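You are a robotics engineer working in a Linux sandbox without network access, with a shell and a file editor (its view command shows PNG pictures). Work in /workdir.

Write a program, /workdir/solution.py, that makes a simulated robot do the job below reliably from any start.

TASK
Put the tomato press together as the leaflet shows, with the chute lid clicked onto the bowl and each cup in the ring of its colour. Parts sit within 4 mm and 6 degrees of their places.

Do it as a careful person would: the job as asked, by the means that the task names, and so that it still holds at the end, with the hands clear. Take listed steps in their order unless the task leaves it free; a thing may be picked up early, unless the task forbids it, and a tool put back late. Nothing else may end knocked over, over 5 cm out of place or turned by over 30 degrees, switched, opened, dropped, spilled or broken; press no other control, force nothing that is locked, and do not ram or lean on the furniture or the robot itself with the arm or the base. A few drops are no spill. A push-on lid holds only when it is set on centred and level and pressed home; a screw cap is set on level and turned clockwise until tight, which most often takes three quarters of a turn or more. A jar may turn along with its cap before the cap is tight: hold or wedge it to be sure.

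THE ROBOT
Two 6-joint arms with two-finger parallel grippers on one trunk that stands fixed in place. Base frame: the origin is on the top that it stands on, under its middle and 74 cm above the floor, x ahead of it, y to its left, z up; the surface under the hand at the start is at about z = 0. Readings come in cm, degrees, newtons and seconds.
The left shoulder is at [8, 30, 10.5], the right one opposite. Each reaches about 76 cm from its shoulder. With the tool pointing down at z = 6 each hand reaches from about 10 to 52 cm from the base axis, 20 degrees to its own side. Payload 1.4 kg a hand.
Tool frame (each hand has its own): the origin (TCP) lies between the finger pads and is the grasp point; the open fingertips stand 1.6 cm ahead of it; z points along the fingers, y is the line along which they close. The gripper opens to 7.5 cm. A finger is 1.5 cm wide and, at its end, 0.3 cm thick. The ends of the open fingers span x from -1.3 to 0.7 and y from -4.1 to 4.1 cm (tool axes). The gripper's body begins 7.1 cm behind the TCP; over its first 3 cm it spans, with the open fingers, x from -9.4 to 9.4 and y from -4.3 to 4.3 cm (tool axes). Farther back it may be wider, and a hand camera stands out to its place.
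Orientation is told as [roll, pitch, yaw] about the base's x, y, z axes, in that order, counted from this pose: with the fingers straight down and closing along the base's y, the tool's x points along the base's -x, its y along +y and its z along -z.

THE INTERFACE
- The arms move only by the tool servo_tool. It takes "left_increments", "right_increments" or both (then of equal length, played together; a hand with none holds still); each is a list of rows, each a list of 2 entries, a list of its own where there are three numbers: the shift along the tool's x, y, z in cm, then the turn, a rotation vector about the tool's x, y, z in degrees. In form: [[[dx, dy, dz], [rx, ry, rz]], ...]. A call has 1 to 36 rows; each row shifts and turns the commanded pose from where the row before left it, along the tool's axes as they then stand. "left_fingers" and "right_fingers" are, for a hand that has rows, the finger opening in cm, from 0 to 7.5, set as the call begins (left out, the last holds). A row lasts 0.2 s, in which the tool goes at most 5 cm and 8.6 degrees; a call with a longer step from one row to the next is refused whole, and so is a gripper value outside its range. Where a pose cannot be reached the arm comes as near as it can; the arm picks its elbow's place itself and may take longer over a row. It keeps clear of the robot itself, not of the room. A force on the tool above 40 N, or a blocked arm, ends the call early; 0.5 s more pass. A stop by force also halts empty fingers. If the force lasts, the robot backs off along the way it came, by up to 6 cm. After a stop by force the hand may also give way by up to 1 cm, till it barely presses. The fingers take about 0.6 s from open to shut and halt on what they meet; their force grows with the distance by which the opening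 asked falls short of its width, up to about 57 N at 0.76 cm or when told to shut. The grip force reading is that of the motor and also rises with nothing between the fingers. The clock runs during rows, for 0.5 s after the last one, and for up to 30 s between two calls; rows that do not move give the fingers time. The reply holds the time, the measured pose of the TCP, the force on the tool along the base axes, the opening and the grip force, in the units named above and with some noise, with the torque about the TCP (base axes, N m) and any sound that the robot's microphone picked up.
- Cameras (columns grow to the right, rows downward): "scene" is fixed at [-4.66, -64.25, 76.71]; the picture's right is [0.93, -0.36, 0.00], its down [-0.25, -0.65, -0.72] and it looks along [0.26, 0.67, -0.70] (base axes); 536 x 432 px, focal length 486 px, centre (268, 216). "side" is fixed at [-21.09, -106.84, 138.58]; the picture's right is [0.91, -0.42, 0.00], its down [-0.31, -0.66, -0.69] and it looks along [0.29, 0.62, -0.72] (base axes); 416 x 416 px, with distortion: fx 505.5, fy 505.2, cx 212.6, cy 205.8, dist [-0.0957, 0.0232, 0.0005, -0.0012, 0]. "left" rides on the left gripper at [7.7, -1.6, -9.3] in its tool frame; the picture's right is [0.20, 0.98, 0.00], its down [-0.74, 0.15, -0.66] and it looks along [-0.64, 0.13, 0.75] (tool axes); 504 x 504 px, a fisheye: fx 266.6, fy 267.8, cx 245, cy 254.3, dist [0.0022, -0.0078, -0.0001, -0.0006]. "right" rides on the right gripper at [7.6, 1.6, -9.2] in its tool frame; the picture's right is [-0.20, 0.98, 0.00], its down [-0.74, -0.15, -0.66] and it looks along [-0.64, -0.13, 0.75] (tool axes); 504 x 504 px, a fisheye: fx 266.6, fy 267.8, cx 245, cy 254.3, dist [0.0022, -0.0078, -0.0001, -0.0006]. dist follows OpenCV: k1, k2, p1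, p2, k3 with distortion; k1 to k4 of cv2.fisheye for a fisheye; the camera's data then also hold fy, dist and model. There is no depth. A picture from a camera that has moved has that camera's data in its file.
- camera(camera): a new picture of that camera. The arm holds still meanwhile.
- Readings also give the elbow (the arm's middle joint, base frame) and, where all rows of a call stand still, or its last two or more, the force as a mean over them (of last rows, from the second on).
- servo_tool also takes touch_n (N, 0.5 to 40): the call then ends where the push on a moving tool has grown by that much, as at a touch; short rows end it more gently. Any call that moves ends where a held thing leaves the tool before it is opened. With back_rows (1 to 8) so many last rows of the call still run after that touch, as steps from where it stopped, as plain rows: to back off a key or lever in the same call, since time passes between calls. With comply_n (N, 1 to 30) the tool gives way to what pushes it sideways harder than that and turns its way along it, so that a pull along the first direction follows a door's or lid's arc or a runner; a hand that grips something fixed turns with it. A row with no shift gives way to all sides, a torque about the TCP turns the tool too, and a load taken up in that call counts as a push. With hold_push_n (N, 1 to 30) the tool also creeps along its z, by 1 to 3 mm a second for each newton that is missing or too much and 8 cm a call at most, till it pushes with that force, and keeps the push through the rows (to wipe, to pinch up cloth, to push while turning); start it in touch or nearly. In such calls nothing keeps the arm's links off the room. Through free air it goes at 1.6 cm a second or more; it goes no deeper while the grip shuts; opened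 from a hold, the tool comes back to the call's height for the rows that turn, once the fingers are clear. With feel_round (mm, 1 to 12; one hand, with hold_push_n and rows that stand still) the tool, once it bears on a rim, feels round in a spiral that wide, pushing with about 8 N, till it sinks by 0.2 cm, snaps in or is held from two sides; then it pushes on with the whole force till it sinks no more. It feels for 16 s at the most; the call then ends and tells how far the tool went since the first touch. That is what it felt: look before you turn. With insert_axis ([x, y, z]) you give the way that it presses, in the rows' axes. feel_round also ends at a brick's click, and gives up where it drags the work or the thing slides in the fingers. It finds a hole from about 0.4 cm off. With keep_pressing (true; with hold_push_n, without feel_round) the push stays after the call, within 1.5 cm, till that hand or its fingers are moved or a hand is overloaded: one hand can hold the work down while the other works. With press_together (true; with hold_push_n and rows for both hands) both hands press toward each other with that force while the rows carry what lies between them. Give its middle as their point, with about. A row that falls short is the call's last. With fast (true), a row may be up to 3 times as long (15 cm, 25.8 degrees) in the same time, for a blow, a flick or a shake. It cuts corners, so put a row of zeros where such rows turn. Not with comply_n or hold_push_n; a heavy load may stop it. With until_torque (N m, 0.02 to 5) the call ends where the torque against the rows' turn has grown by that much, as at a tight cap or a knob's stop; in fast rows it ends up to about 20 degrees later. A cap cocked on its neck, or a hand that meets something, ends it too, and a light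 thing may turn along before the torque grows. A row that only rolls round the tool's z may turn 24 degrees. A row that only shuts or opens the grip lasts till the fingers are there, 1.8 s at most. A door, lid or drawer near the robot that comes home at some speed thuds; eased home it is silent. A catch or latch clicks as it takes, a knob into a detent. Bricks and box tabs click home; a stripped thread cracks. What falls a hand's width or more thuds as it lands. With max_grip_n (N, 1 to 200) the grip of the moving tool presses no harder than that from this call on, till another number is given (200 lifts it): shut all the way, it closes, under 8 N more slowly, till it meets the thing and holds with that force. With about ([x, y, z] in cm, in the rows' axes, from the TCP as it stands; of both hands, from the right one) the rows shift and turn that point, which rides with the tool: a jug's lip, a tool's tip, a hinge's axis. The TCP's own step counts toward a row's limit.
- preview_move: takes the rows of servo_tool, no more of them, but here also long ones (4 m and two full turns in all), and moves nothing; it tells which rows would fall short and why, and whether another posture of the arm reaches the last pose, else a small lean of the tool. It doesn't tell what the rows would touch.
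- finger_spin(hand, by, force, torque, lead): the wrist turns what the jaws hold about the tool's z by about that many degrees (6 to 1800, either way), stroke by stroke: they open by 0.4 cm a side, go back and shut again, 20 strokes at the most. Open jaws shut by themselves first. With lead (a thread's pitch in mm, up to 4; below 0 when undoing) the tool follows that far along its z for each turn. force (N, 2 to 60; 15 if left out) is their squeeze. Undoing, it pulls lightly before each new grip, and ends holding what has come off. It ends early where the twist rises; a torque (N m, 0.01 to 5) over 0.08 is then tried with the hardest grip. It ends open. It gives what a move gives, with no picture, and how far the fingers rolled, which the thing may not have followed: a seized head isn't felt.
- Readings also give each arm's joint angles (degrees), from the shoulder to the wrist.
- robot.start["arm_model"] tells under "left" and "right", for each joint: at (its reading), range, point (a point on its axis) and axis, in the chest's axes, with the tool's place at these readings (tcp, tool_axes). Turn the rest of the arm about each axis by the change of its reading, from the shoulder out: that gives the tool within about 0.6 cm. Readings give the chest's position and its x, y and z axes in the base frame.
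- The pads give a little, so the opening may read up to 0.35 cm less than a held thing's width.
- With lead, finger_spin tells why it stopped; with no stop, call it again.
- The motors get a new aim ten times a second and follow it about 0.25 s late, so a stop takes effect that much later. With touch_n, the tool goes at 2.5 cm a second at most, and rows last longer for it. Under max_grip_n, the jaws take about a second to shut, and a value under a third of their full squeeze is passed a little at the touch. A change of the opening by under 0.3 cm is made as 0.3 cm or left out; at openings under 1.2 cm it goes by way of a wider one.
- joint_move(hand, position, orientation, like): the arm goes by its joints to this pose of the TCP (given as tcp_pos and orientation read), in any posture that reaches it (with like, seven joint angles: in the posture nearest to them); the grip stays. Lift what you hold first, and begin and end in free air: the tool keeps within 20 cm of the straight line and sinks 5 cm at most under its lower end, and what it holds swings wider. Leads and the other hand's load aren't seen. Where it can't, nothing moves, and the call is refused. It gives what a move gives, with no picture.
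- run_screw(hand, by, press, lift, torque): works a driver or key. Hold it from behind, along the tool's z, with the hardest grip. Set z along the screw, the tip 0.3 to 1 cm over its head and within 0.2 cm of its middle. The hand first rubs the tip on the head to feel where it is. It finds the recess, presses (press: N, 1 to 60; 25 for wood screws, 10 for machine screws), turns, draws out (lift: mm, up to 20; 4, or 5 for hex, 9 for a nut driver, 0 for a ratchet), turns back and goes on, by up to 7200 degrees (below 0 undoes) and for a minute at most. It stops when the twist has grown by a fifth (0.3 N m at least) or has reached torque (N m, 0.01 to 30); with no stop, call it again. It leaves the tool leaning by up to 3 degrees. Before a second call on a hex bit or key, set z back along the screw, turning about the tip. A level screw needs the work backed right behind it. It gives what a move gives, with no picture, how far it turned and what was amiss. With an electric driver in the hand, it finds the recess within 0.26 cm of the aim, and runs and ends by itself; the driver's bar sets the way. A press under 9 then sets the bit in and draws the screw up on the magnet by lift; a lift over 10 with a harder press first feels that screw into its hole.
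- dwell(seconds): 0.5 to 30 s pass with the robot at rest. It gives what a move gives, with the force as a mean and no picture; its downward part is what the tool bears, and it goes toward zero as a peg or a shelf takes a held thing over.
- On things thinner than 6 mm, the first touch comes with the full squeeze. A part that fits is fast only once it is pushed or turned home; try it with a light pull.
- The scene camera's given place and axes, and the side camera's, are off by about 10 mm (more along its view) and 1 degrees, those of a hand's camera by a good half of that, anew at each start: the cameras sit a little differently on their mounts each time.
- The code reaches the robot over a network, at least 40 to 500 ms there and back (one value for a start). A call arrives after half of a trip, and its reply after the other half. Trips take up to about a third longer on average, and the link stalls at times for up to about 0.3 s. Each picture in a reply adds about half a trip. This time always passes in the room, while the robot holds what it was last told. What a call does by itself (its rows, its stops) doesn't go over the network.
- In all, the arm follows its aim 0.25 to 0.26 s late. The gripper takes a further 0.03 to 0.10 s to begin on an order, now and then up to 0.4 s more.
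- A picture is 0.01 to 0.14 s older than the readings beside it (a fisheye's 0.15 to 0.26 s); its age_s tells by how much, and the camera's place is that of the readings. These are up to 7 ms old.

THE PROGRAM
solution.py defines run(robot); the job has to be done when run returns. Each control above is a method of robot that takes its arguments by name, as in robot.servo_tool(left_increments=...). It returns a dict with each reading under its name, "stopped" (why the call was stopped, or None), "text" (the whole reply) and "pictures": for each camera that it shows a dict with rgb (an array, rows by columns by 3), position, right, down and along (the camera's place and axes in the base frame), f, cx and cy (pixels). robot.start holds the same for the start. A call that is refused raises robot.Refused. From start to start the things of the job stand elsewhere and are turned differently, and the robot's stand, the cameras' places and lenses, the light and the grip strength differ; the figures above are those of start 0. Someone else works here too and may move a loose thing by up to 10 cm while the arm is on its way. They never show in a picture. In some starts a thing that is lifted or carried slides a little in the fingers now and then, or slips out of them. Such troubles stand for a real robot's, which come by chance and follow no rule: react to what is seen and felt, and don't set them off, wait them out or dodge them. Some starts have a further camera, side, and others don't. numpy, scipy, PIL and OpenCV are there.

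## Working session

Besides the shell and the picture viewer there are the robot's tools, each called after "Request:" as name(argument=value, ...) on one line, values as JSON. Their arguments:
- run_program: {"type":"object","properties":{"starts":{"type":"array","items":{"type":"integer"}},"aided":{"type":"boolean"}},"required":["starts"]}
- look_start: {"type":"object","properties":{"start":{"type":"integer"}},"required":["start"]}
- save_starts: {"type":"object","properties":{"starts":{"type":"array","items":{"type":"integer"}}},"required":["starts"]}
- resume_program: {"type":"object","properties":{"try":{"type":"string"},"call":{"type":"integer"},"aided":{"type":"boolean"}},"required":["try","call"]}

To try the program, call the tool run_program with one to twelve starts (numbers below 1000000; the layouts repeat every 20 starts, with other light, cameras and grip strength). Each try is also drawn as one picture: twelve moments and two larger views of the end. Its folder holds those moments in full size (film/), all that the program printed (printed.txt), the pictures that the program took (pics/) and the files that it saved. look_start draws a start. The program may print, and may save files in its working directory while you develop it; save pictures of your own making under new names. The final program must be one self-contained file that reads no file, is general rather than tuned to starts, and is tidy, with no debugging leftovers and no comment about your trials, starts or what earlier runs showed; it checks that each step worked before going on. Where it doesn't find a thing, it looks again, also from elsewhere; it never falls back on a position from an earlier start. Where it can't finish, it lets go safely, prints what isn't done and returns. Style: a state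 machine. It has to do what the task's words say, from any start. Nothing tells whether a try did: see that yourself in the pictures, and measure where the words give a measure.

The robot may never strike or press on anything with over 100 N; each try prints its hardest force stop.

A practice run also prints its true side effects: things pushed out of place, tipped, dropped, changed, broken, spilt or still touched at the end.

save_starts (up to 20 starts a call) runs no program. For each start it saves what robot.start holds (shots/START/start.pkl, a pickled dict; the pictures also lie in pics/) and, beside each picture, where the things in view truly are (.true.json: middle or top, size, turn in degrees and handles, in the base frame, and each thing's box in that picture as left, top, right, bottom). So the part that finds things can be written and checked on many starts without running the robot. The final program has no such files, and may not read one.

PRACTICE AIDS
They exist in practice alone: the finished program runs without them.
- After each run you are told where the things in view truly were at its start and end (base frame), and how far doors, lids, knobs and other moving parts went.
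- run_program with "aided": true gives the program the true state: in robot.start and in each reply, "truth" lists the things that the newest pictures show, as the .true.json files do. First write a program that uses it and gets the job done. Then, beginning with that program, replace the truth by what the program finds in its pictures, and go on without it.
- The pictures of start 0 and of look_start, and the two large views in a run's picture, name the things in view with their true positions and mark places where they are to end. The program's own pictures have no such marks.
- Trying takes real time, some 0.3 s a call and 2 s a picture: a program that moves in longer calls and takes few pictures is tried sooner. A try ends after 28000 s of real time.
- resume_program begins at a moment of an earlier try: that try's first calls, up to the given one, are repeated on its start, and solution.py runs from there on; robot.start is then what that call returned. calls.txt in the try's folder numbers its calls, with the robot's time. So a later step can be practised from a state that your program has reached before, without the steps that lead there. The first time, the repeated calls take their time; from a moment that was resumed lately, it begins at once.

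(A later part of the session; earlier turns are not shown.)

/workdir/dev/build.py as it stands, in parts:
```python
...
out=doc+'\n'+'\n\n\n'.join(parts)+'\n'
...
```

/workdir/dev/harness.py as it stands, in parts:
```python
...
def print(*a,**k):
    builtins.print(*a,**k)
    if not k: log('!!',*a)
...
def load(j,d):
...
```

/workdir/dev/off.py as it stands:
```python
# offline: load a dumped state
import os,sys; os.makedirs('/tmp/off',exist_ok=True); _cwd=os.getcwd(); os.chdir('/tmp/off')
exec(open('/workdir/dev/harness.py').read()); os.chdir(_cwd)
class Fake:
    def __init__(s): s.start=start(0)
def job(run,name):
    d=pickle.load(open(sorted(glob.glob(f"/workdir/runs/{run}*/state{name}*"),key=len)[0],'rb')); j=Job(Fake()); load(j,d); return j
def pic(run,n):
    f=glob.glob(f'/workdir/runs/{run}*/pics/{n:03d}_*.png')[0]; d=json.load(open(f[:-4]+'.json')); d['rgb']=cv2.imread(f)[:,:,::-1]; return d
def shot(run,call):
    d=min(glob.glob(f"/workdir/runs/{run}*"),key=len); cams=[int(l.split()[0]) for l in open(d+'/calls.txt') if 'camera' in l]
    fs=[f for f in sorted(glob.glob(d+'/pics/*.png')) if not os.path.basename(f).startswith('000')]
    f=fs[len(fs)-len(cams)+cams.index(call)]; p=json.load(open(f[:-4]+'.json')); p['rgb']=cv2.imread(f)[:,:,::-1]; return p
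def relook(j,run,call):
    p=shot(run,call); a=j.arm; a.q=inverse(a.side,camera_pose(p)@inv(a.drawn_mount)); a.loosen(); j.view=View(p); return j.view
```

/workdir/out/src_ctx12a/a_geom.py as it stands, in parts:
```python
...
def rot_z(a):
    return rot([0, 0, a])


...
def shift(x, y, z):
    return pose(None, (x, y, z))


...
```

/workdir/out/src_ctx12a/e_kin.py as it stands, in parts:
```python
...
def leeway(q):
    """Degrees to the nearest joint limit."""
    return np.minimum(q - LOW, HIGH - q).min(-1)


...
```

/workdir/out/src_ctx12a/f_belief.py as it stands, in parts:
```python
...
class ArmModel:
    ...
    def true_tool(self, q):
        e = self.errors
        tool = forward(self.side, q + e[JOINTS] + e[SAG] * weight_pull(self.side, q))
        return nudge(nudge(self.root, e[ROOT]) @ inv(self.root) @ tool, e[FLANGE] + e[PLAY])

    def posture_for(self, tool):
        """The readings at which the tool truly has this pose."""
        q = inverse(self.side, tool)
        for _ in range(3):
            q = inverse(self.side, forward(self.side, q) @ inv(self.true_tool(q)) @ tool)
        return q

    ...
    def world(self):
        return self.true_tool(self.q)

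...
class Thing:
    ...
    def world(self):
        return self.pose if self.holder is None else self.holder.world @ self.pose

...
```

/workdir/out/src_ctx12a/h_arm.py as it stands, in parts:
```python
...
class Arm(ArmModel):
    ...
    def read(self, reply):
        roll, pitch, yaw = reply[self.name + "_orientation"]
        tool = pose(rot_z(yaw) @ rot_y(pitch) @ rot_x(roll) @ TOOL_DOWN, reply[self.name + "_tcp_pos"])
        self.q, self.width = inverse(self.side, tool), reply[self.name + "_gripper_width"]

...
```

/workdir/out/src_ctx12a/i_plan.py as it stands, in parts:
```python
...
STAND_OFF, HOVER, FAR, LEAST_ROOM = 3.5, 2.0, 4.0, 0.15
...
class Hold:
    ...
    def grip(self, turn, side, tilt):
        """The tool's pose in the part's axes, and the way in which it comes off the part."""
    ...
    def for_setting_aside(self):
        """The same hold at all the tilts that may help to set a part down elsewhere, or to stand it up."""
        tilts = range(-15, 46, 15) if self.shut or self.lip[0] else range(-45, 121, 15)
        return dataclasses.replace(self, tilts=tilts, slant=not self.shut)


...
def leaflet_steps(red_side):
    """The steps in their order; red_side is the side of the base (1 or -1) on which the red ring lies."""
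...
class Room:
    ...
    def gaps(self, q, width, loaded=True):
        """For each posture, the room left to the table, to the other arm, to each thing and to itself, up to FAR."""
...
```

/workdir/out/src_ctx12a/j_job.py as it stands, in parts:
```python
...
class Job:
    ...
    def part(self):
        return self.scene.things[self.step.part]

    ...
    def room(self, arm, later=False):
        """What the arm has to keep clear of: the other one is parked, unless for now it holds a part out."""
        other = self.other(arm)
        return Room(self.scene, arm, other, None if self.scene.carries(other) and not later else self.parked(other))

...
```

```bash
cd /workdir; export OMP_NUM_THREADS=1 OPENBLAS_NUM_THREADS=1; python - <<'E'
import json,glob,math
for s in range(20):
    seen={}
    for f in glob.glob(f'shots/{s}/pics/*.true.json'):
        d=json.load(open(f))
        things=d if isinstance(d,list) else d.get('things',d)
        for t in things:
            if isinstance(t,dict):
                p=t.get('middle') or t.get('top') or t.get('pos')
                seen[t.get('name')]=p
    near=[(round(min(math.hypot(p[0]-6,p[1]-30),math.hypot(p[0]-6,p[1]+30)),1),n) for n,p in seen.items() if p]
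    print(s,sorted(near)[:3])
E
head -c 600 shots/19/pics/000_scene.true.json
```

```text
0 []
1 []
2 []
3 []
4 []
5 []
6 []
7 []
8 []
9 []
10 []
11 []
12 []
13 []
14 []
15 []
16 []
17 []
18 []
19 []
{"time_s": 0.0, "things": [{"name": "tomato press base", "centre": [33.2, 8.8, 7.5], "size": [21.0, 22.0, 15.0], "yaw": -86.0, "tilt": 0, "foot_top_z": [0.0, 15.0], "box": [163, 207, 262, 279]}, {"name": "green skin cup", "centre": [26.2, -15.4, 3.9], "size": [6.9, 6.7, 7.0], "yaw": -83.0, "tilt": 0, "foot_top_z": [0.4, 7.4], "box": [171, 161, 196, 192]}, {"name": "red sauce cup", "centre": [30.4, -30.6, 3.9], "size": [6.9, 6.7, 7.0], "yaw": 72.0, "tilt": 0, "foot_top_z": [0.4, 7.4], "box": [134, 139, 160, 169]}, {"name": "press bowl", "centre": [37.6, 45.9, 3.5], "size": [11.0, 15.3, 6.2], "y
```

```bash
cd /workdir; export OMP_NUM_THREADS=1 OPENBLAS_NUM_THREADS=1; python - <<'E'
import json,glob,math
for s in range(20):
    seen={}
    for f in glob.glob(f'shots/{s}/pics/*.true.json'):
        for t in json.load(open(f))['things']:
            seen[t['name']]=t['centre']
    near=[(round(min(math.hypot(p[0]-6,p[1]-30),math.hypot(p[0]-6,p[1]+30)),1),n,p[:2]) for n,p in seen.items() if p]
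    print(s,sorted(near)[:2])
E
grep -n "auger" runs/046_start119/log.txt | head -20
```

```text
0 [(15.8, 'tomato pusher', [20.9, 35.2]), (17.4, 'press auger', [22.9, -34.3])]
1 [(12.2, 'press auger', [18.1, -31.3]), (16.4, 'tomato pusher', [21.2, 36.2])]
2 [(17.7, 'sieve basket', [21.1, 39.3]), (17.8, 'tomato pusher', [19.9, 18.9])]
3 [(13.8, 'press auger', [11.2, -17.2]), (15.4, 'shaft seal', [20.3, 35.6])]
4 [(14.6, 'tomato pusher', [20.2, 26.4]), (21.4, 'red sauce cup', [26.9, -25.3])]
5 [(12.0, 'press auger', [16.4, -24.1]), (16.8, 'shaft seal', [22.1, 34.8])]
6 [(19.2, 'press auger', [6.9, -10.8]), (23.6, 'tomato pusher', [23.2, 46.2])]
7 [(17.4, 'press auger', [23.3, -31.8]), (17.6, 'tomato pusher', [21.9, 37.6])]
8 [(16.8, 'shaft seal', [19.0, 40.7]), (19.3, 'press auger', [10.6, -11.3])]
9 [(17.1, 'tomato pusher', [22.0, 36.0]), (17.5, 'press auger', [23.4, -31.9])]
10 [(26.3, 'sieve basket', [25.0, 11.8]), (30.4, 'red sauce cup', [13.1, -59.6])]
11 [(15.8, 'tomato pusher', [20.3, 36.7]), (19.9, 'red sauce cup', [24.5, -22.7])]
12 [(20.5, 'shaft seal', [23.9, 40.0]), (23.1, 'tomato pusher', [21.1, 47.5])]
13 [(16.2, 'tomato pusher', [20.3, 37.6]), (16.4, 'shaft seal', [22.4, 30.3])]
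14 [(21.0, 'sieve basket', [23.1, 17.8]), (24.4, 'green skin cup', [24.7, -45.6])]
15 [(18.4, 'shaft seal', [23.4, 36.0]), (18.9, 'red sauce cup', [17.9, -15.3])]
16 [(27.7, 'red sauce cup', [12.5, -56.9]), (28.4, 'sieve basket', [27.6, 11.5])]
17 [(14.7, 'press auger', [17.5, -20.9]), (20.5, 'tomato pusher', [23.2, 41.2])]
18 [(18.1, 'shaft seal', [22.2, 38.0]), (21.2, 'press auger', [8.7, -9.0])]
19 [(10.5, 'press auger', [16.2, -27.7]), (18.3, 'tomato pusher', [23.2, 36.2])]
63:  look7#43 l True green cup 0.76/154 d0.35 a0.7; base 0.77/112 d0.18 a0.4; funnel 0.63/64 d0.17 a0.2; lid 0.71/127 d0.06 a0.1; auger 0.66/111 d0.23 a0.1
67:  look8#45 l True green cup 0.77/151 d0.28 a0.3; base 0.74/112 d0.06 a0.2; funnel 0.64/54 d0.11 a0.1; lid 0.72/109 d0.01 a0.1; auger 0.63/117 d0.14 a0.2
73:  look9#50 l True green cup 0.78/149 d0.16 a2.5; base 0.73/106 d0.09 a0.2; funnel 0.44/24 d0.10 a0.2 MISS; lid 0.71/115 d0.09 a0.0; auger 0.66/117 d0.08 a0.2
172:  look26#103 l None green cup 0.68/73 d0.30 a0.3; red cup 0.77/60 d0.09 a0.3; base 0.67/206 d0.09 a0.1; bowl 0.62/124 d0.08 a0.2; lid 0.65/74 d0.07 a0.1; cage 0.64/205 d0.19 a0.2; pusher 0.71/41 d0.09 a0.1; auger 0.56/53 d0.04 a0.0; green tray 0.57/204 d0.04 a0.1; white tray 0.56/128 d0.31 a0.7
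284:choose #167 auger 797s
285:!! auger: no grip takes it from where it is to its seat
286:relay #167 auger 797s
287:reach #167 auger aside 815s
290:  look46#171 r True auger 0.67/128 d0.13 a0.3
293:grasp #172 auger aside 848s
295:  look47#174 r True auger 0.66/134 d0.15 a0.4
300:  look48#179 r True auger 0.70/116 d0.12 a0.6
302:carry #179 auger aside 866s
304:  look49#181 r True auger 0.76/116 d0.07 a0.3; base 0.88/139 d0.14 a0.2; lid 0.75/159 d0.24 a0.5
307:enter #181 auger aside 878s
309:  look50#183 r True auger 0.77/117 d0.02 a0.2; base 0.90/137 d0.14 a0.1; lid 0.75/149 d0.11 a0.2
314:lower #186 auger aside 893s
316:release #187 auger aside 896s
319:check #189 auger aside 899s
321:  look51#190 r True auger 0.76/132 d0.30 a0.3; base 0.87/142 d0.22 a0.2; funnel 0.28/17 d0.34 a0.5 MISS; lid 0.80/127 d0.09 a0.2
```

```bash
cd /workdir; export OMP_NUM_THREADS=1 OPENBLAS_NUM_THREADS=1; cat > dev/t59.py <<'E'
# for the auger near the right shoulder: per tilt, the best joint leeway and the self gap at the three poses
exec(open('/workdir/dev/off.py').read())
j=job('046_start119','167_relay'); sc=j.scene
S={s.part:s for s in leaflet_steps(1)}; j.todo=[S['auger']]; part=j.part
print(part.world[:3,3].round(2))
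for n in ('lid','funnel','pusher'): sc.things[n].pose=None
hold=S['auger'].holds[0].for_setting_aside(); arm=j.arms['right']
for r in (9.5,10,10.5):
    part.holder=None; part.pose=shift(*(np.array([6,-30,0])+rot_z(13)[:,0]*r)); room=j.room(arm); print('r',r)
    for tilt in range(-30,21,5):
        T=np.arange(0,360,5); out=[]
        grips,aways=(np.array(v) for v in zip(*(hold.grip(t,1,tilt) for t in T)))
        backs=np.array([[shift(*a*d) for d in (0,hold.depth,hold.depth+STAND_OFF)] for a in aways])
        tools=part.world@backs@grips[:,None]; q=arm.posture_for(tools)
        ok=(norm((arm.true_tool(q)-tools)[...,:3,3],axis=-1)<.1).all(1); lee=leeway(q)
        for k in np.flatnonzero(ok&(lee.min(1)>-3)):
            g=room.gaps(q[k],hold.width+hold.gape,False)
            out.append((round(min(lee[k].min(),g[:,-1].min()*5),1),int(T[k]),lee[k].round(1).tolist(),g[:,-1].round(1).tolist(),q[k,0].round().tolist(),q[k,2].round().tolist()))
        out.sort(key=lambda o:-o[0]); print('  tilt',tilt,*out[:1], 'n ok',sum(o[0]>1 for o in out))
E
python dev/t59.py
```

```text
[ 16.85 -28.28   0.02]
r 9.5
  tilt -30 n ok 0
  tilt -25 (np.float64(-2.2), 70, [4.6, 5.8, -2.2], [0.3, 1.2, 1.8], [47.0, -12.0, 137.0, 76.0, 96.0, -20.0], [50.0, -10.0, 123.0, 88.0, 95.0, -18.0]) n ok 0
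  tilt -20 (np.float64(-1.2), 0, [6.2, 6.6, -1.2], [-0.2, 0.9, 2.4], [7.0, -13.0, 136.0, 75.0, 85.0, 7.0], [7.0, -11.0, 122.0, 87.0, 85.0, 7.0]) n ok 0
  tilt -15 (np.float64(-0.1), 345, [4.0, 7.5, -0.1], [1.0, 1.7, 3.4], [0.0, -20.0, 138.0, 74.0, 84.0, 15.0], [-1.0, -18.0, 125.0, 86.0, 84.0, 14.0]) n ok 0
  tilt -10 (np.float64(0.9), 350, [3.1, 7.6, 0.9], [0.3, 1.0, 3.0], [4.0, -25.0, 139.0, 73.0, 85.0, 14.0], [3.0, -24.0, 126.0, 85.0, 85.0, 14.0]) n ok 0
  tilt -5 (np.float64(1.5), 345, [1.7, 2.3, 1.5], [0.9, 1.4, 3.2], [4.0, -31.0, 140.0, 73.0, 86.0, 19.0], [3.0, -30.0, 128.0, 85.0, 86.0, 19.0]) n ok 4
  tilt 0 (np.float64(-2.6), 355, [-2.6, -2.5, -1.6], [-0.4, 0.1, 2.0], [9.0, -36.0, 141.0, 72.0, 88.0, 15.0], [9.0, -35.0, 129.0, 84.0, 88.0, 15.0]) n ok 0
  tilt 5 n ok 0
  tilt 10 n ok 0
  tilt 15 n ok 0
  tilt 20 n ok 0
r 10
  tilt -30 (np.float64(-2.8), 90, [2.7, 5.6, -2.8], [1.8, 2.4, 2.4], [60.0, -10.0, 139.0, 75.0, 102.0, -26.0], [64.0, -8.0, 124.0, 89.0, 100.0, -22.0]) n ok 0
  tilt -25 (np.float64(-1.9), 75, [4.7, 6.2, -1.9], [1.0, 1.8, 2.3], [49.0, -12.0, 137.0, 75.0, 98.0, -23.0], [52.0, -10.0, 123.0, 88.0, 96.0, -20.0]) n ok 0
  tilt -20 (np.float64(-0.9), 60, [5.6, 7.0, -0.9], [-0.0, 0.9, 1.9], [40.0, -14.0, 136.0, 75.0, 94.0, -19.0], [41.0, -12.0, 123.0, 87.0, 93.0, -17.0]) n ok 0
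  tilt -15 (np.float64(0.3), 340, [4.4, 7.9, 0.3], [1.8, 2.5, 4.0], [-2.0, -19.0, 138.0, 74.0, 83.0, 18.0], [-3.0, -18.0, 124.0, 86.0, 83.0, 17.0]) n ok 0
  tilt -10 (np.float64(1.4), 350, [3.9, 8.3, 1.4], [0.6, 1.3, 3.3], [4.0, -24.0, 138.0, 73.0, 85.0, 15.0], [3.0, -22.0, 125.0, 85.0, 85.0, 14.0]) n ok 4
  tilt -5 (np.float64(2.2), 350, [2.5, 4.0, 2.2], [0.6, 1.1, 3.0], [6.0, -29.0, 139.0, 72.0, 86.0, 16.0], [5.0, -28.0, 127.0, 84.0, 86.0, 16.0]) n ok 9
  tilt 0 (np.float64(-1.2), 355, [-1.2, -1.2, -0.4], [-0.1, 0.3, 2.1], [9.0, -34.0, 141.0, 71.0, 88.0, 15.0], [9.0, -33.0, 128.0, 83.0, 88.0, 15.0]) n ok 0
  tilt 5 n ok 0
  tilt 10 n ok 0
  tilt 15 n ok 0
  tilt 20 n ok 0
r 10.5
  tilt -30 (np.float64(-2.4), 100, [1.1, 6.1, -2.4], [2.3, 3.2, 3.1], [65.0, -12.0, 141.0, 75.0, 104.0, -31.0], [70.0, -10.0, 126.0, 88.0, 101.0, -26.0]) n ok 0
  tilt -25 (np.float64(-1.5), 90, [2.8, 6.7, -1.5], [2.5, 3.0, 3.3], [57.0, -14.0, 139.0, 75.0, 101.0, -30.0], [61.0, -13.0, 125.0, 88.0, 99.0, -26.0]) n ok 0
  tilt -20 (np.float64(-0.5), 70, [5.2, 7.4, -0.5], [1.2, 1.9, 2.7], [44.0, -15.0, 137.0, 74.0, 96.0, -24.0], [46.0, -13.0, 123.0, 87.0, 95.0, -22.0]) n ok 0
  tilt -15 (np.float64(0.7), 0, [6.6, 8.4, 0.7], [0.1, 1.1, 2.7], [8.0, -16.0, 135.0, 73.0, 85.0, 9.0], [8.0, -15.0, 122.0, 85.0, 85.0, 8.0]) n ok 0
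  tilt -10 (np.float64(1.9), 355, [4.9, 9.3, 1.9], [0.4, 1.1, 3.1], [7.0, -22.0, 137.0, 72.0, 85.0, 12.0], [6.0, -21.0, 124.0, 84.0, 86.0, 12.0]) n ok 13
  tilt -5 (np.float64(2.8), 350, [3.2, 5.3, 2.8], [0.9, 1.4, 3.2], [6.0, -28.0, 139.0, 71.0, 86.0, 17.0], [6.0, -27.0, 126.0, 83.0, 86.0, 16.0]) n ok 13
  tilt 0 (np.float64(0.0), 355, [0.1, 0.0, 0.7], [0.2, 0.6, 2.3], [10.0, -33.0, 140.0, 70.0, 88.0, 15.0], [10.0, -32.0, 128.0, 82.0, 88.0, 15.0]) n ok 0
  tilt 5 n ok 0
  tilt 10 n ok 0
  tilt 15 n ok 0
  tilt 20 n ok 0
```

```bash
cd /workdir; cat src/g_scene.py
```

```text
# ---------------------------------------------------------------- finding and following the things

#        name: shape, order, colour (mean and spread of brightness, red over green, yellow over blue)
LOOKS = {
    "green cup": (cup_shape, 0, ((3.8, -0.6, 0.28), (0.5, 0.2, 0.12))),
    "red cup": (cup_shape, 0, ((3.7, 1.2, 0.72), (0.6, 0.35, 0.25))),
    "base": (base_shape, 1, ((4.6, 0.03, 0.14), (0.5, 0.05, 0.05))),
    "bowl": (bowl_shape, 1, ((4.4, -0.07, -0.035), (0.3, 0.04, 0.04))),
    "funnel": (funnel_shape, 0, ((4.1, 0.95, 0.57), (0.4, 0.27, 0.18))),
    "lid": (lid_shape, 0, ((4.7, -0.045, -0.025), (0.3, 0.04, 0.04))),
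    "sieve": (sieve_shape, 0, ((4.25, -0.04, 0.01), (0.45, 0.06, 0.05))),
    "cage": (cage_shape, 6, ((4.75, 0.03, 0.13), (0.35, 0.05, 0.04))),
    "pusher": (pusher_shape, 0, ((3.5, -0.03, -0.01), (0.3, 0.07, 0.05))),
    "auger": (auger_shape, 2, ((3.85, 0.3, 0.43), (0.35, 0.09, 0.16))),
    "seal": (seal_shape, 0, ((3.8, -0.47, -0.67), (0.65, 0.16, 0.2))),
    "green tray": (tray_shape, 2, ((4.4, -0.18, 0.045), (0.3, 0.04, 0.04))),
    "white tray": (tray_shape, 2, ((4.9, 0.04, 0.06), (0.35, 0.04, 0.04))),
}
TABLE = np.stack(np.meshgrid(np.arange(-4, 60, 0.6), np.arange(-85, 85, 0.6)), -1).reshape(-1, 2)
MAST = [Lathe([(0, 0), (5.2, 0), (5.2, 5), (0, 5)], drawn=False),
        Lathe([(0, 0), (3, 0), (3, 90), (0, 90)], pose(rot_y(-12), (0, 0, 4)), drawn=False)]
STANDING = sigmas(0.7, 0.7, 0.2, 0.15, 0.15, 5)
FALLEN = sigmas(0.7, 0.7, 0.6, 7, 7, 7)
NUDGED = sigmas(1.2, 1.2, 0.05, 0.1, 0.1, 8)
SLID = sigmas(0.5, 0.5, 0.6, 7, 7, 7)
GOOD_FIT, FAIR_FIT, NO_FIT, LEAST_EDGES = 0.6, 0.5, 0.3, 14
GOOD_COLOUR, FAINT_COLOUR = 0.55, 0.3
FOUND_AT = {"auger": FAIR_FIT}  # its flights hardly show against its core


def visible(view, points, blockers):
    """Those of the points, in the camera's axes, that the picture shows."""
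    points = points[view.usable[view.index(view.project(points))] > 0]
    for solids, at in blockers:
        points = points[first_hit(solids, at, np.zeros(3), points) > 1]
    return points


def colour_share(view, thing, M, blockers):
    """How well the colour goes with the thing where it would show at pose M, and what share of it would."""
    step = len(thing.points) // 200 + 1
    points, normals = apply(M, thing.points[::step]), thing.normals[::step] @ M[:3, :3].T
    points = (points + 0.05 * normals)[(unit(-points) * normals).sum(1) > 0.2]
    points = points[first_hit(thing.shape, M, np.zeros(3), points) > 1]
    shown = visible(view, points, blockers)
    likeness = view.likeness(thing.colour)[view.index(view.project(shown))]
    return likeness.sum() / max(len(shown), 1), len(shown) / max(len(points), 1)


def tumbled(view, camera, thing):
    """Poses, each with its spread, in which a flat ring may lie at the largest patches of its colour."""
    mask = view.likeness(thing.colour) > 0.4
    patches = cv2.connectedComponents(cv2.dilate(mask.astype(np.uint8), np.ones((9, 9))))[1] * mask
    sizes = np.bincount(patches[mask], minlength=1)
    for label in np.argsort(-sizes)[:min((sizes > 80).sum(), 2)]:
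        rays = view.rays(cv2.convexHull(np.argwhere(patches == label)[:, ::-1])[:, 0]) @ camera[:3, :3].T
        apart = cdist(rays, rays)
        ray = unit(rays[list(np.unravel_index(apart.argmax(), apart.shape))].sum(0))
        far = min(2 * thing.radius / apart.max(), (camera[2, 3] - thing.middle[2]) / max(-ray[2], 0.01))
        spread = sigmas(0.3, 0.3, 0.3, 11, 11, 11) + np.pad(np.outer(ray, ray) * (0.06 * far) ** 2, (0, 3))
        for tilt in range(0, 181, 30):
            for bearing in np.linspace(0, 360, int(10 * math.sin(math.radians(tilt))) + 1, endpoint=False):
                R = rot_z(bearing) @ rot_y(tilt)
                yield pose(R, camera[:3, 3] + far * ray - R @ thing.middle), thing.about_middle(spread, R)


class Hunt:
    """A search of the whole table, in one picture, for a thing that stands upright on it."""

    def __init__(self, view, camera, thing, blockers):
        self.view, self.thing, self.eye, self.to_camera = view, thing, camera[:3, 3], inv(camera)
        self.rng, self.outlines = np.random.default_rng(0), {}
        self.free = view.usable.copy()
        for solid in blockers[0][0]:
            corners = view.project(apply(blockers[0][1], solid.points))
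            cv2.fillConvexPoly(self.free, cv2.convexHull(corners.astype(np.int32)), 0)
        self.likeness = view.likeness(thing.colour) * self.free

    def bearing(self, places):
        return np.degrees(np.arctan2(self.eye[1] - places[:, 1], self.eye[0] - places[:, 0]))

    def pixels(self, places, points):
        """Where these points of the thing would show, for each of its places (x, y, turn)."""
        M = spin(2, places[:, 2])
        M[:, :2, 3], M[:, 2, 3] = places[:, :2], self.thing.stands_at
        M = (self.to_camera @ M).astype(np.float32)
        return self.view.project(points.astype(np.float32) @ M[:, :3, :3].swapaxes(1, 2) + M[:, None, :3, 3])

    def colour(self, places, count):
        points = self.thing.points[np.linspace(0, len(self.thing.points) - 1, count).astype(int)]
        at = self.view.index(self.pixels(places, points))
        return self.likeness[at].sum(1) / np.maximum(self.free[at].sum(1), 0.5 * count)

    def outline(self, far, bearing):
        """Edge points, and points just beyond them, as they show from that far and that side."""
        if (far, bearing) not in self.outlines:
            eye = rot_z(bearing) @ [far, 0, self.eye[2]]
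            p, t, n, there, _ = all_edges(self.thing.shape, eye)
            k = np.flatnonzero(there)
            k = k[::len(k) // 250 + 1]
            k = k[first_hit(self.thing.shape, np.eye(4), eye, p[k] + 0.04 * n[k] - eye) > 1]
            k = k[np.linspace(0, len(k) - 1, 70).astype(int)]
            self.outlines[far, bearing] = np.stack([p[k], p[k] + 0.05 * t[k]])
        return self.outlines[far, bearing]

    def edges(self, places, level):
        far = 8 * np.rint(norm(places[:, :2] - self.eye[:2], axis=1) / 8) + 0.1
        bearing = 30 * np.rint((self.bearing(places) - places[:, 2]) % (360 / (self.thing.order or 360)) / 30)
        keys, which = np.unique(np.c_[far, bearing], axis=0, return_inverse=True)
        value = np.zeros(len(places))
        for k, key in enumerate(keys):
            at, beyond = (self.pixels(places[which == k], p) for p in self.outline(*key))
            index = self.view.index(at)
            seen = self.view.edge_maps()[level][(bin_of((beyond - at)[..., ::-1] * [-1, 1]), *index)]
            value[which == k] = (seen * self.free[index]).sum(1) / np.maximum(self.free[index].sum(1), 45)
        return value * BLURS[level]

    def turned(self, places):
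        """The places with their turns brought into one period; a round thing faces the eye."""
        order, bearing = self.thing.order, self.bearing(places)
        places[:, 2] = bearing - ((bearing - places[:, 2]) % (360 / order) if order else 0)
        return places

    def quartered(self, places):
        """The places, each turned about the thing's middle by some quarter turns, which may leave it much alike."""
        turns = 90 * self.rng.integers(0, 4, len(places))
        swings = spin(2, places[:, 2]) - spin(2, places[:, 2] + turns)
        return places + np.c_[swings[:, :2, :3] @ self.thing.middle, turns]

    def best_places(self, allowed, count):
        places = self.turned(np.c_[allowed, self.rng.uniform(0, 360, len(allowed))])
        places = np.repeat(places[self.colour(places, 12) > 0.25], 8 if self.thing.order == 1 else 1, 0)
        places[:, 2] = self.rng.uniform(0, 360, len(places))
        places = self.turned(places[self.rng.permutation(len(places))[:4000]])
        lever = np.array([1, 1, math.radians(self.thing.radius) if self.thing.order else 0])
        for level, step in ((0, 0.1 * self.thing.radius), (0, 0.05 * self.thing.radius), (1, 0.2), (1, 0)):
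            if not len(places):
                return []
            value = self.edges(places, level) + 0.5 * self.colour(places, 40)
            order, kept = np.argsort(-value)[:500], []
            while len(order) and len(kept) < (24 if step > 0.2 else 8 if step else count):
                kept.append(places[order[0]])
                order = order[norm((places[order] - kept[-1]) * lever, axis=1) > max(2 * step, 1.0)]
            places = np.array(kept)
            if step:
                more = self.quartered(np.repeat(places, 100 if self.thing.order else 50, 0))
                places = self.turned(np.r_[places, more + self.rng.normal(size=more.shape) * step / (lever + 1e-9)])
        return [pose(rot_z(a), (x, y, self.thing.stands_at)) for x, y, a in places]


class Scene:
    """All that the hands' cameras have told of the things."""

    def __init__(self, belief):
        self.belief = belief
        self.things = {name: Thing(name, shape(), colour, order) for name, (shape, order, colour) in LOOKS.items()}
        self.base, self.red_side = self.things["base"], 0.0

    def known(self):
        return [thing for thing in self.things.values() if thing.pose is not None]

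    def put(self, thing, holder, world, spread):
        """The thing now rides with this holder, at that pose within that covariance."""
        thing.holder, thing.pose = holder, world if holder is None else inv(holder.world) @ world
        thing.solids, thing.astray = thing.shape, False
        self.belief.reset(thing, spread)

    def loose(self, thing):
        """Whether it stands free on the table or in a ring, so that someone may move it."""
        return thing.name not in TRAYS and (thing.holder is None or thing.holder is self.base and thing.pose[2, 3] < 2)

    def carries(self, arm):
        return any(thing.holder is arm for thing in self.known())

    def astray(self):
        return [thing for thing in self.things.values() if thing.astray and self.loose(thing)]

    def doubt(self, thing, spread):
        self.belief.fade(self.belief.rows[thing], 1.0, spread)

    def blockers(self, arm, thing):
        to_camera = inv(arm.camera)
        return [(finger_shape(round(arm.width, 1)), inv(arm.mount))] + [
            (other.solids, to_camera @ other.world) for other in self.known() if other is not thing]

    @staticmethod
    def sight(arm, world):
        """A pose in the camera's axes, and the terms of the error that the arm adds to it."""
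        M = inv(arm.camera) @ world
        return M, [(member, -J) for member, J in arm.terms(world)] + arm.mount_terms(M)

    def colour_shows(self, arm, view, thing, M, least=GOOD_COLOUR):
        return colour_share(view, thing, M, self.blockers(arm, thing))[0] > least

    def fit_fingers(self, arm, view):
        M = inv(arm.mount)
        terms = arm.mount_terms(M)
        fit = locate(view, finger_shape(round(arm.width, 2)), M, self.belief.spread(terms), tries=5)
        if fit.score > GOOD_FIT:
            self.belief.learn(terms, M, fit)

    def follow(self, arm, view, thing, unsure=False):
        """Fits a known thing to a picture: True if it is there, False if not, None if the picture can't tell.

        If unsure, the thing may have moved a little since it was last seen."""
        (M, terms), blockers = self.sight(arm, thing.world), self.blockers(arm, thing)
        terms += thing.terms(thing.world)
        spread = self.belief.spread(terms) + FIT_FLOOR
        turns = (-24, -16, -8, 8, 16, 24) if thing.features and spread[5, 5] > 7 ** 2 else ()
        fit = locate(view, thing.solids, M, spread, blockers, turns=turns)
        if unsure and fit.score < 0.7:
            doubt = SLID if thing.holder else thing.about_middle(NUDGED, thing.world[:3, :3])
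            doubt = doubt + SLID * (thing.holder is None and tilt_of(thing.world) > 4)
            moved = locate(view, thing.solids, M, spread + doubt, blockers, tries=5)
            if moved.score > max(fit.score + 0.08, FAIR_FIT) and moved.count > LEAST_EDGES:
                self.doubt(thing, doubt)
                fit = moved
        depth = np.r_[unit(inv(M)[:3, 3]), 0, 0, 0] * (0 if thing.solids is thing.shape else 0.3)
        return self.accept(arm, view, thing, fit, thing.floor + np.outer(depth, depth))

    def accept(self, arm, view, thing, fit, floor):
        """Takes a fit in if it is good enough; edges alone aren't, for a thing that is astray."""
        if fit.count < LEAST_EDGES:
            return None
        if fit.score < FAIR_FIT or thing.astray and not self.colour_shows(arm, view, thing, fit.pose):
            thing.astray |= fit.count > 2 * LEAST_EDGES and (fit.score < NO_FIT or thing is self.base)
            return False
        thing.astray = False
        M, terms = self.sight(arm, thing.world)
        self.belief.learn(terms + thing.terms(thing.world), M, fit, floor)
        if thing is self.base:
            self.read_rings(arm, view)
        else:
            self.find_turn(arm, view, thing)
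        return True

    def guesses(self, arm, view, thing, within, fallen):
        """Poses that a thing may have, each with its spread, its head start, and the turns to be tried as well."""
        if thing.flat and (fallen or thing.pose is not None):
            return [(world, spread, 0, ()) for world, spread in tumbled(view, arm.camera, thing)]
        places = self.open_places(thing, 0.5 if fallen else 0.8)
        if within < np.inf:
            places = places[norm(places - thing.world[:2, 3], axis=1) < within]
        standing = STANDING * (1 if thing.small else np.diag([1, 1, 0.01, 1, 1, 1]))
        upright = Hunt(view, arm.camera, thing, self.blockers(arm, thing)).best_places(places, 3)
        guesses = [(world, standing, 0.04, ()) for world in upright]
        if fallen and thing.small:
            guesses += [(world, thing.about_middle(FALLEN, world[:3, :3]), 0, ()) for world in upright]
            for tilt in thing.lying_tilts():
                rest = thing.resting(rot_y(tilt))
                lying = Thing(thing.name, transformed(thing.shape, rest), thing.colour, 1)
                turns = np.arange(0, 360 / thing.order, 15)[1:] if thing.features else ()
                for world in Hunt(view, arm.camera, lying, self.blockers(arm, thing)).best_places(places, 2):
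                    guesses.append((world @ rest, thing.about_middle(FALLEN, rest[:3, :3]), 0, turns))
        return guesses

    def find(self, arm, view, thing, within=np.inf, fallen=False):
        """Looks for a thing all over the table, or that near its last place; tells whether it was found.

        One that may have fallen is also sought aslant, and on its side."""
        best, stands = (0, None), (thing.pose, thing.holder)
        for world, spread, bonus, turns in self.guesses(arm, view, thing, within, fallen):
            thing.pose, thing.holder = world, None
            (M, terms), blockers = self.sight(arm, world), self.blockers(arm, thing)
            fit = locate(view, thing.shape, M, self.belief.spread(terms) + spread, blockers,
                         swarm=600 if bonus or thing.flat else 2500, turns=turns)
            colour, share = colour_share(view, thing, fit.pose, blockers)
            enough = (fit.score - NO_FIT) * fit.count > (9 if share > 0.6 or thing.flat and fallen else 55)
            if enough and fit.score > FOUND_AT.get(thing.name, GOOD_FIT) and colour > GOOD_COLOUR:
                best = max(best, (fit.score + 0.3 * colour + bonus, (fit, world, spread)), key=lambda pair: pair[0])
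        thing.pose, thing.holder = stands
        if best[1] is None:
            return False
        fit, world, spread = best[1]
        self.put(thing, None, world, spread)
        thing.turn_proof = 0
        return self.accept(arm, view, thing, fit, thing.floor + sigmas(0, 0, 0, 0, 0, 5))

    def open_places(self, thing, apart):
        """The places on the table that are apart from the other things by this share of both feet."""
        places = TABLE[norm(TABLE, axis=1) > 4 + thing.foot]
        for other in self.known():
            if other is not thing and other.holder is None and (other.name in TRAYS) == (thing.name in TRAYS):
                away = norm(places - apply(other.pose, other.middle)[:2], axis=1)
                places = places[away > apart * (thing.foot + other.foot)]
        return places

    def find_turn(self, arm, view, thing):
        """Tries every turn of a nearly round thing about its axis, unless an earlier picture has settled it."""
        if not thing.features or thing.turn_proof > 6 or thing.holder is not None:
            return
        M = inv(arm.camera) @ thing.world
        blockers = self.blockers(arm, thing) + [(thing.body, M)]
        turns, merits = np.arange(0, 360 / thing.order, 3), []
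        for turn in turns:
            o = Outline(view, thing.features, M @ pose(rot_z(turn)), blockers)
            merits.append((view.agreement(o.pixels, o.normals, 1.5) - 0.35) @ o.weight if len(o.ids) else 0)
        merits, best = np.array(merits), turns[np.argmax(merits)]
        proof = merits.max() - merits[np.abs(wrap((turns - best) * thing.order)) > 25].max()
        if proof > thing.turn_proof:
            thing.turn_proof = proof
            self.belief.turn(thing, wrap(best * thing.order) / thing.order, 3)

    def read_rings(self, arm, view):
        """Gathers on which side of the base the red ring lies: it is the redder one."""
        circle = Lathe.revolve([[3.7, 0.05]], np.linspace(0, 2 * np.pi, 40))
        for side in (-1, 1):
            points = apply(inv(arm.camera) @ self.base.world, circle + RING * [side, 1, 1])
            points = visible(view, points, self.blockers(arm, None))
            self.red_side += side * view.tints[view.index(view.project(points))][:, 1].sum()
```

```bash
cd /workdir; cat src/h_arm.py; cat dev/ed.py; cat dev/build.py
```

```text
# ---------------------------------------------------------------- moving an arm

ROWS_A_CALL = 36
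WIDE_OPEN = 7.5
OUT_OF_REACH = "out of reach"
HELD_BACK = 4  # degrees that no joint falls short by in free air
STIFFNESS = np.array([140.0, 140, 140, 20, 20, 20])  # N cm a degree
# Degrees by which each joint lags: always, by friction, by the hand's weight, by the friction under that weight.
LAG = np.array([[0, 0.36, 0, 0], [0, 0.1, -0.1, 0.85], [0, 0.3, -0.1, 0.5],
                [0.1, 0.66, -1.5, 0.75], [0, 0.58, -1.5, 0.75], [0, 0.52, 0, 0]])


class Stopped(Exception):
    """A move that should have gone through free air did not."""


def camera_pose(picture):
    u, _, vt = np.linalg.svd(np.array([picture[k] for k in ("right", "down", "along")]).T)
    return pose(u @ vt, picture["position"])


class Arm(ArmModel):
    """An arm whose soft joints are led by as much as their friction and their load hold them back."""

    def __init__(self, robot, name, belief):
        super().__init__(name, belief)
        self.robot = robot
        self.read(robot.start)
        self.aim = forward(self.side, self.q)
        self.drawn_mount = inv(self.aim) @ camera_pose(robot.start["pictures"][name])
        self.lag, self.lag_spread = LAG.copy(), np.tile(sigmas(0.4, 0.1, 0.2, 0.1), (6, 1, 1))
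        self.weight, self.weight_at, self.heard = 0.0, np.zeros(3), ""

    def read(self, reply):
        roll, pitch, yaw = reply[self.name + "_orientation"]
        tool = pose(rot_z(yaw) @ rot_y(pitch) @ rot_x(roll) @ TOOL_DOWN, reply[self.name + "_tcp_pos"])
        self.q, self.width = inverse(self.side, tool), reply[self.name + "_gripper_width"]

    def look(self):
        picture = self.robot.camera(camera=self.name)["pictures"][self.name]
        self.q = inverse(self.side, camera_pose(picture) @ inv(self.drawn_mount))
        self.loosen()
        return View(picture)

    def command(self, tools, fingers=None):
        """Sends the aim through these poses, a row or more for each; tells why it stopped, if it did."""
        rows = []
        for tool in tools:
            whole = gap(self.aim, tool)
            count = int(max(norm(whole[:3]) / 4.8, norm(whole[3:]) / 8.3)) + 1
            for left in range(count, 0, -1):
                step = gap(self.aim, blend(self.aim, tool, 1 / left)).round(6)
                rows.append([step[:3].tolist(), step[3:].tolist()])
                self.aim = nudge(self.aim, step)
        options = {} if fingers is None else {self.name + "_fingers": float(min(fingers, WIDE_OPEN))}
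        for k in range(0, len(rows), ROWS_A_CALL):
            reply = self.robot.servo_tool(**{self.name + "_increments": rows[k:k + ROWS_A_CALL]}, **options)
            self.read(reply)
            self.heard += reply["text"].partition("heard:")[2].partition("\n")[0]
            if reply["stopped"] or OUT_OF_REACH in reply["text"]:
                self.aim = forward(self.side, self.q)
                self.doubt_lag(0.5)
                return reply["stopped"] or OUT_OF_REACH
        return None

    def doubt_lag(self, by):
        self.lag_spread[:, 0, 0] += by ** 2

    def follow(self, postures, free=True, push=0.0, fingers=None):
        """Takes the joints through these readings, a row each, while it pushes down with that force.

        In free air it learns how they lag."""
        postures = np.array(postures)
        steps, senses = np.diff(np.vstack([self.q, postures]), axis=0), [np.zeros(6)]
        for step in steps:
            senses.append(np.clip(senses[-1] + step / 0.12, -1, 1))
        sense, pull = np.array(senses[1:]), weight_pull(self.side, postures) / 30
        causes = np.stack([np.ones_like(pull), sense, pull, sense * np.abs(pull)], -1)
        load = (push - self.weight) * weight_pull(self.side, postures, self.weight_at) / STIFFNESS
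        aims = np.clip(postures + (causes * self.lag).sum(-1) + load, LOW - 1.5, HIGH + 1.5)
        stopped = self.command(forward(self.side, np.r_[aims, aims[-1:]]), fingers)
        if stopped:
            raise Stopped(stopped)
        if free:
            self.doubt_lag(0.05 + 0.004 * np.abs(steps.sum(0)).max())
            self.learn_lag(causes[-1], postures[-1] - self.q, 0.2 + 0.08 * np.abs(steps).max())

    def learn_lag(self, causes, short, noise):
        for k in np.flatnonzero(np.abs(causes[:, 1]) == 1):
            h, P = causes[k], self.lag_spread[k]
            gain = P @ h / (h @ P @ h + noise ** 2)
            self.lag[k] += gain * np.clip(short[k], -1, 1)
            self.lag_spread[k] = P - np.outer(gain, h @ P)

    def travel(self, way, speed=3.0, fingers=None):
        """Goes by the joints through some postures, easing from one to the next."""
        postures, start = [], self.q
        for goal in way:
            s = np.linspace(0, 1, int(1.5 * way_length(self.side, start, goal) / speed) + 3)[1:, None]
            postures += list(start + (goal - start) * s * s * (3 - 2 * s))
            start = goal
        self.follow(postures, fingers=fingers)
        if np.abs(self.q - way[-1]).max() > 2.5:
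            self.align_aim(way[-1])

    def align_aim(self, q):
        """Sets the aim anew, at a posture close by."""
        tool = forward(self.side, q)
        angles = Rotation.from_matrix(tool[:3, :3] @ TOOL_DOWN).as_euler("xyz", degrees=True)
        try:
            self.read(self.robot.joint_move(hand=self.name, position=tool[:3, 3].tolist(),
                                            orientation=angles.tolist(), like=np.insert(q, 2, 0).tolist()))
        except self.robot.Refused as refusal:
            raise Stopped(str(refusal)) from refusal
        self.aim, self.lag[:, 0] = tool, LAG[:, 0]
        self.doubt_lag(0.2)

    def glide(self, *goals, speed=0.6, free=True, push=0.0):
        """Takes the tool along straight lines through poses that it is truly to have."""
        tools = [self.world]
        for goal in goals:
            start, way = tools[-1], gap(tools[-1], goal)
            count = int(max(norm(way[:3]), norm(way[3:]) / 3) / speed) + (2 if len(goals) == 1 else 1)
            tools += [blend(start, goal, k / count) for k in range(1, count + 1)]
        postures = self.posture_for(np.array(tools[1:]))
        self.follow(postures, free, push)
        if free and np.abs(self.q - postures[-1]).max() > HELD_BACK:
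            raise Stopped("something is in its way")

    def settle(self, goal, point, within, tries=8):
        """Glides to a pose, and again until a point that rides with the tool is about that close to its place."""
        last = np.inf
        for k in range(tries):
            off = apply(self.world, point) - apply(goal, point)
            if norm(off * [1, 1, 0.3]) < within * 1.08 ** k and norm(gap(self.world, goal)[3:]) < 1.2:
                return
            if k > 1 and norm(off) > max(0.8 * last, 0.65):
                raise Stopped("something is in its way")
            last = norm(off)
            self.glide(goal)

    def set_fingers(self, opening):
        """If the tool is said to fall short meanwhile, the aim has taken on the tool's turn but kept its place."""
        place = self.aim[:3, 3]
        stopped = self.command([self.aim], opening)
        if stopped == OUT_OF_REACH:
            self.aim = pose(self.aim[:3, :3], place)
        elif stopped:
            self.command([self.aim], opening)
        self.doubt_lag(0.2)


def way_length(side, a, b):
    """About how far the hand goes between two postures, with its turn counted in."""
    tools = forward(side, np.linspace(a, b, 4))
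    return max(norm(np.diff(tools[:, :3, 3], axis=0), axis=1).sum(),
               norm(rotvec(inv(tools[0]) @ tools[-1])) / 1.7, np.abs(a - b).max() / 2)
def sub(p,*pairs):
    p='/workdir/'+p; s=open(p).read()
    for a,b in zip(pairs[::2],pairs[1::2]):
        assert s.count(a)==1,(p,a,s.count(a)); s=s.replace(a,b)
    open(p,'w').write(s)
def cut(p,a,b,new):
    p='/workdir/'+p; s=open(p).read(); assert s.count(a)==1,(a,s.count(a)); i=s.index(a); k=s.index(b,i) if b else len(s); open(p,'w').write(s[:i]+new+s[k:])
import glob,sys
doc='''"""Puts the tomato press together with two soft arms and their hand cameras.

The things are found by fitting the edges of their models to the pictures. One Kalman filter takes all the fits in,
and so also learns where the tools truly are. A state machine (Job) then takes the leaflet's steps in turn: it chooses
an arm and a grip, takes the part, centres it over its seat by sight, lowers it by feel, and checks how it sits.
"""
'''
parts=[open(f).read().strip('\n') for f in sorted(glob.glob('/workdir/src/*.py'))]
out=doc+'\n'+'\n\n\n'.join(parts)+'\n'
open(sys.argv[1] if len(sys.argv)>1 else '/workdir/out/final.py','w').write(out)
print(len(out.split('\n')),'lines')
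```

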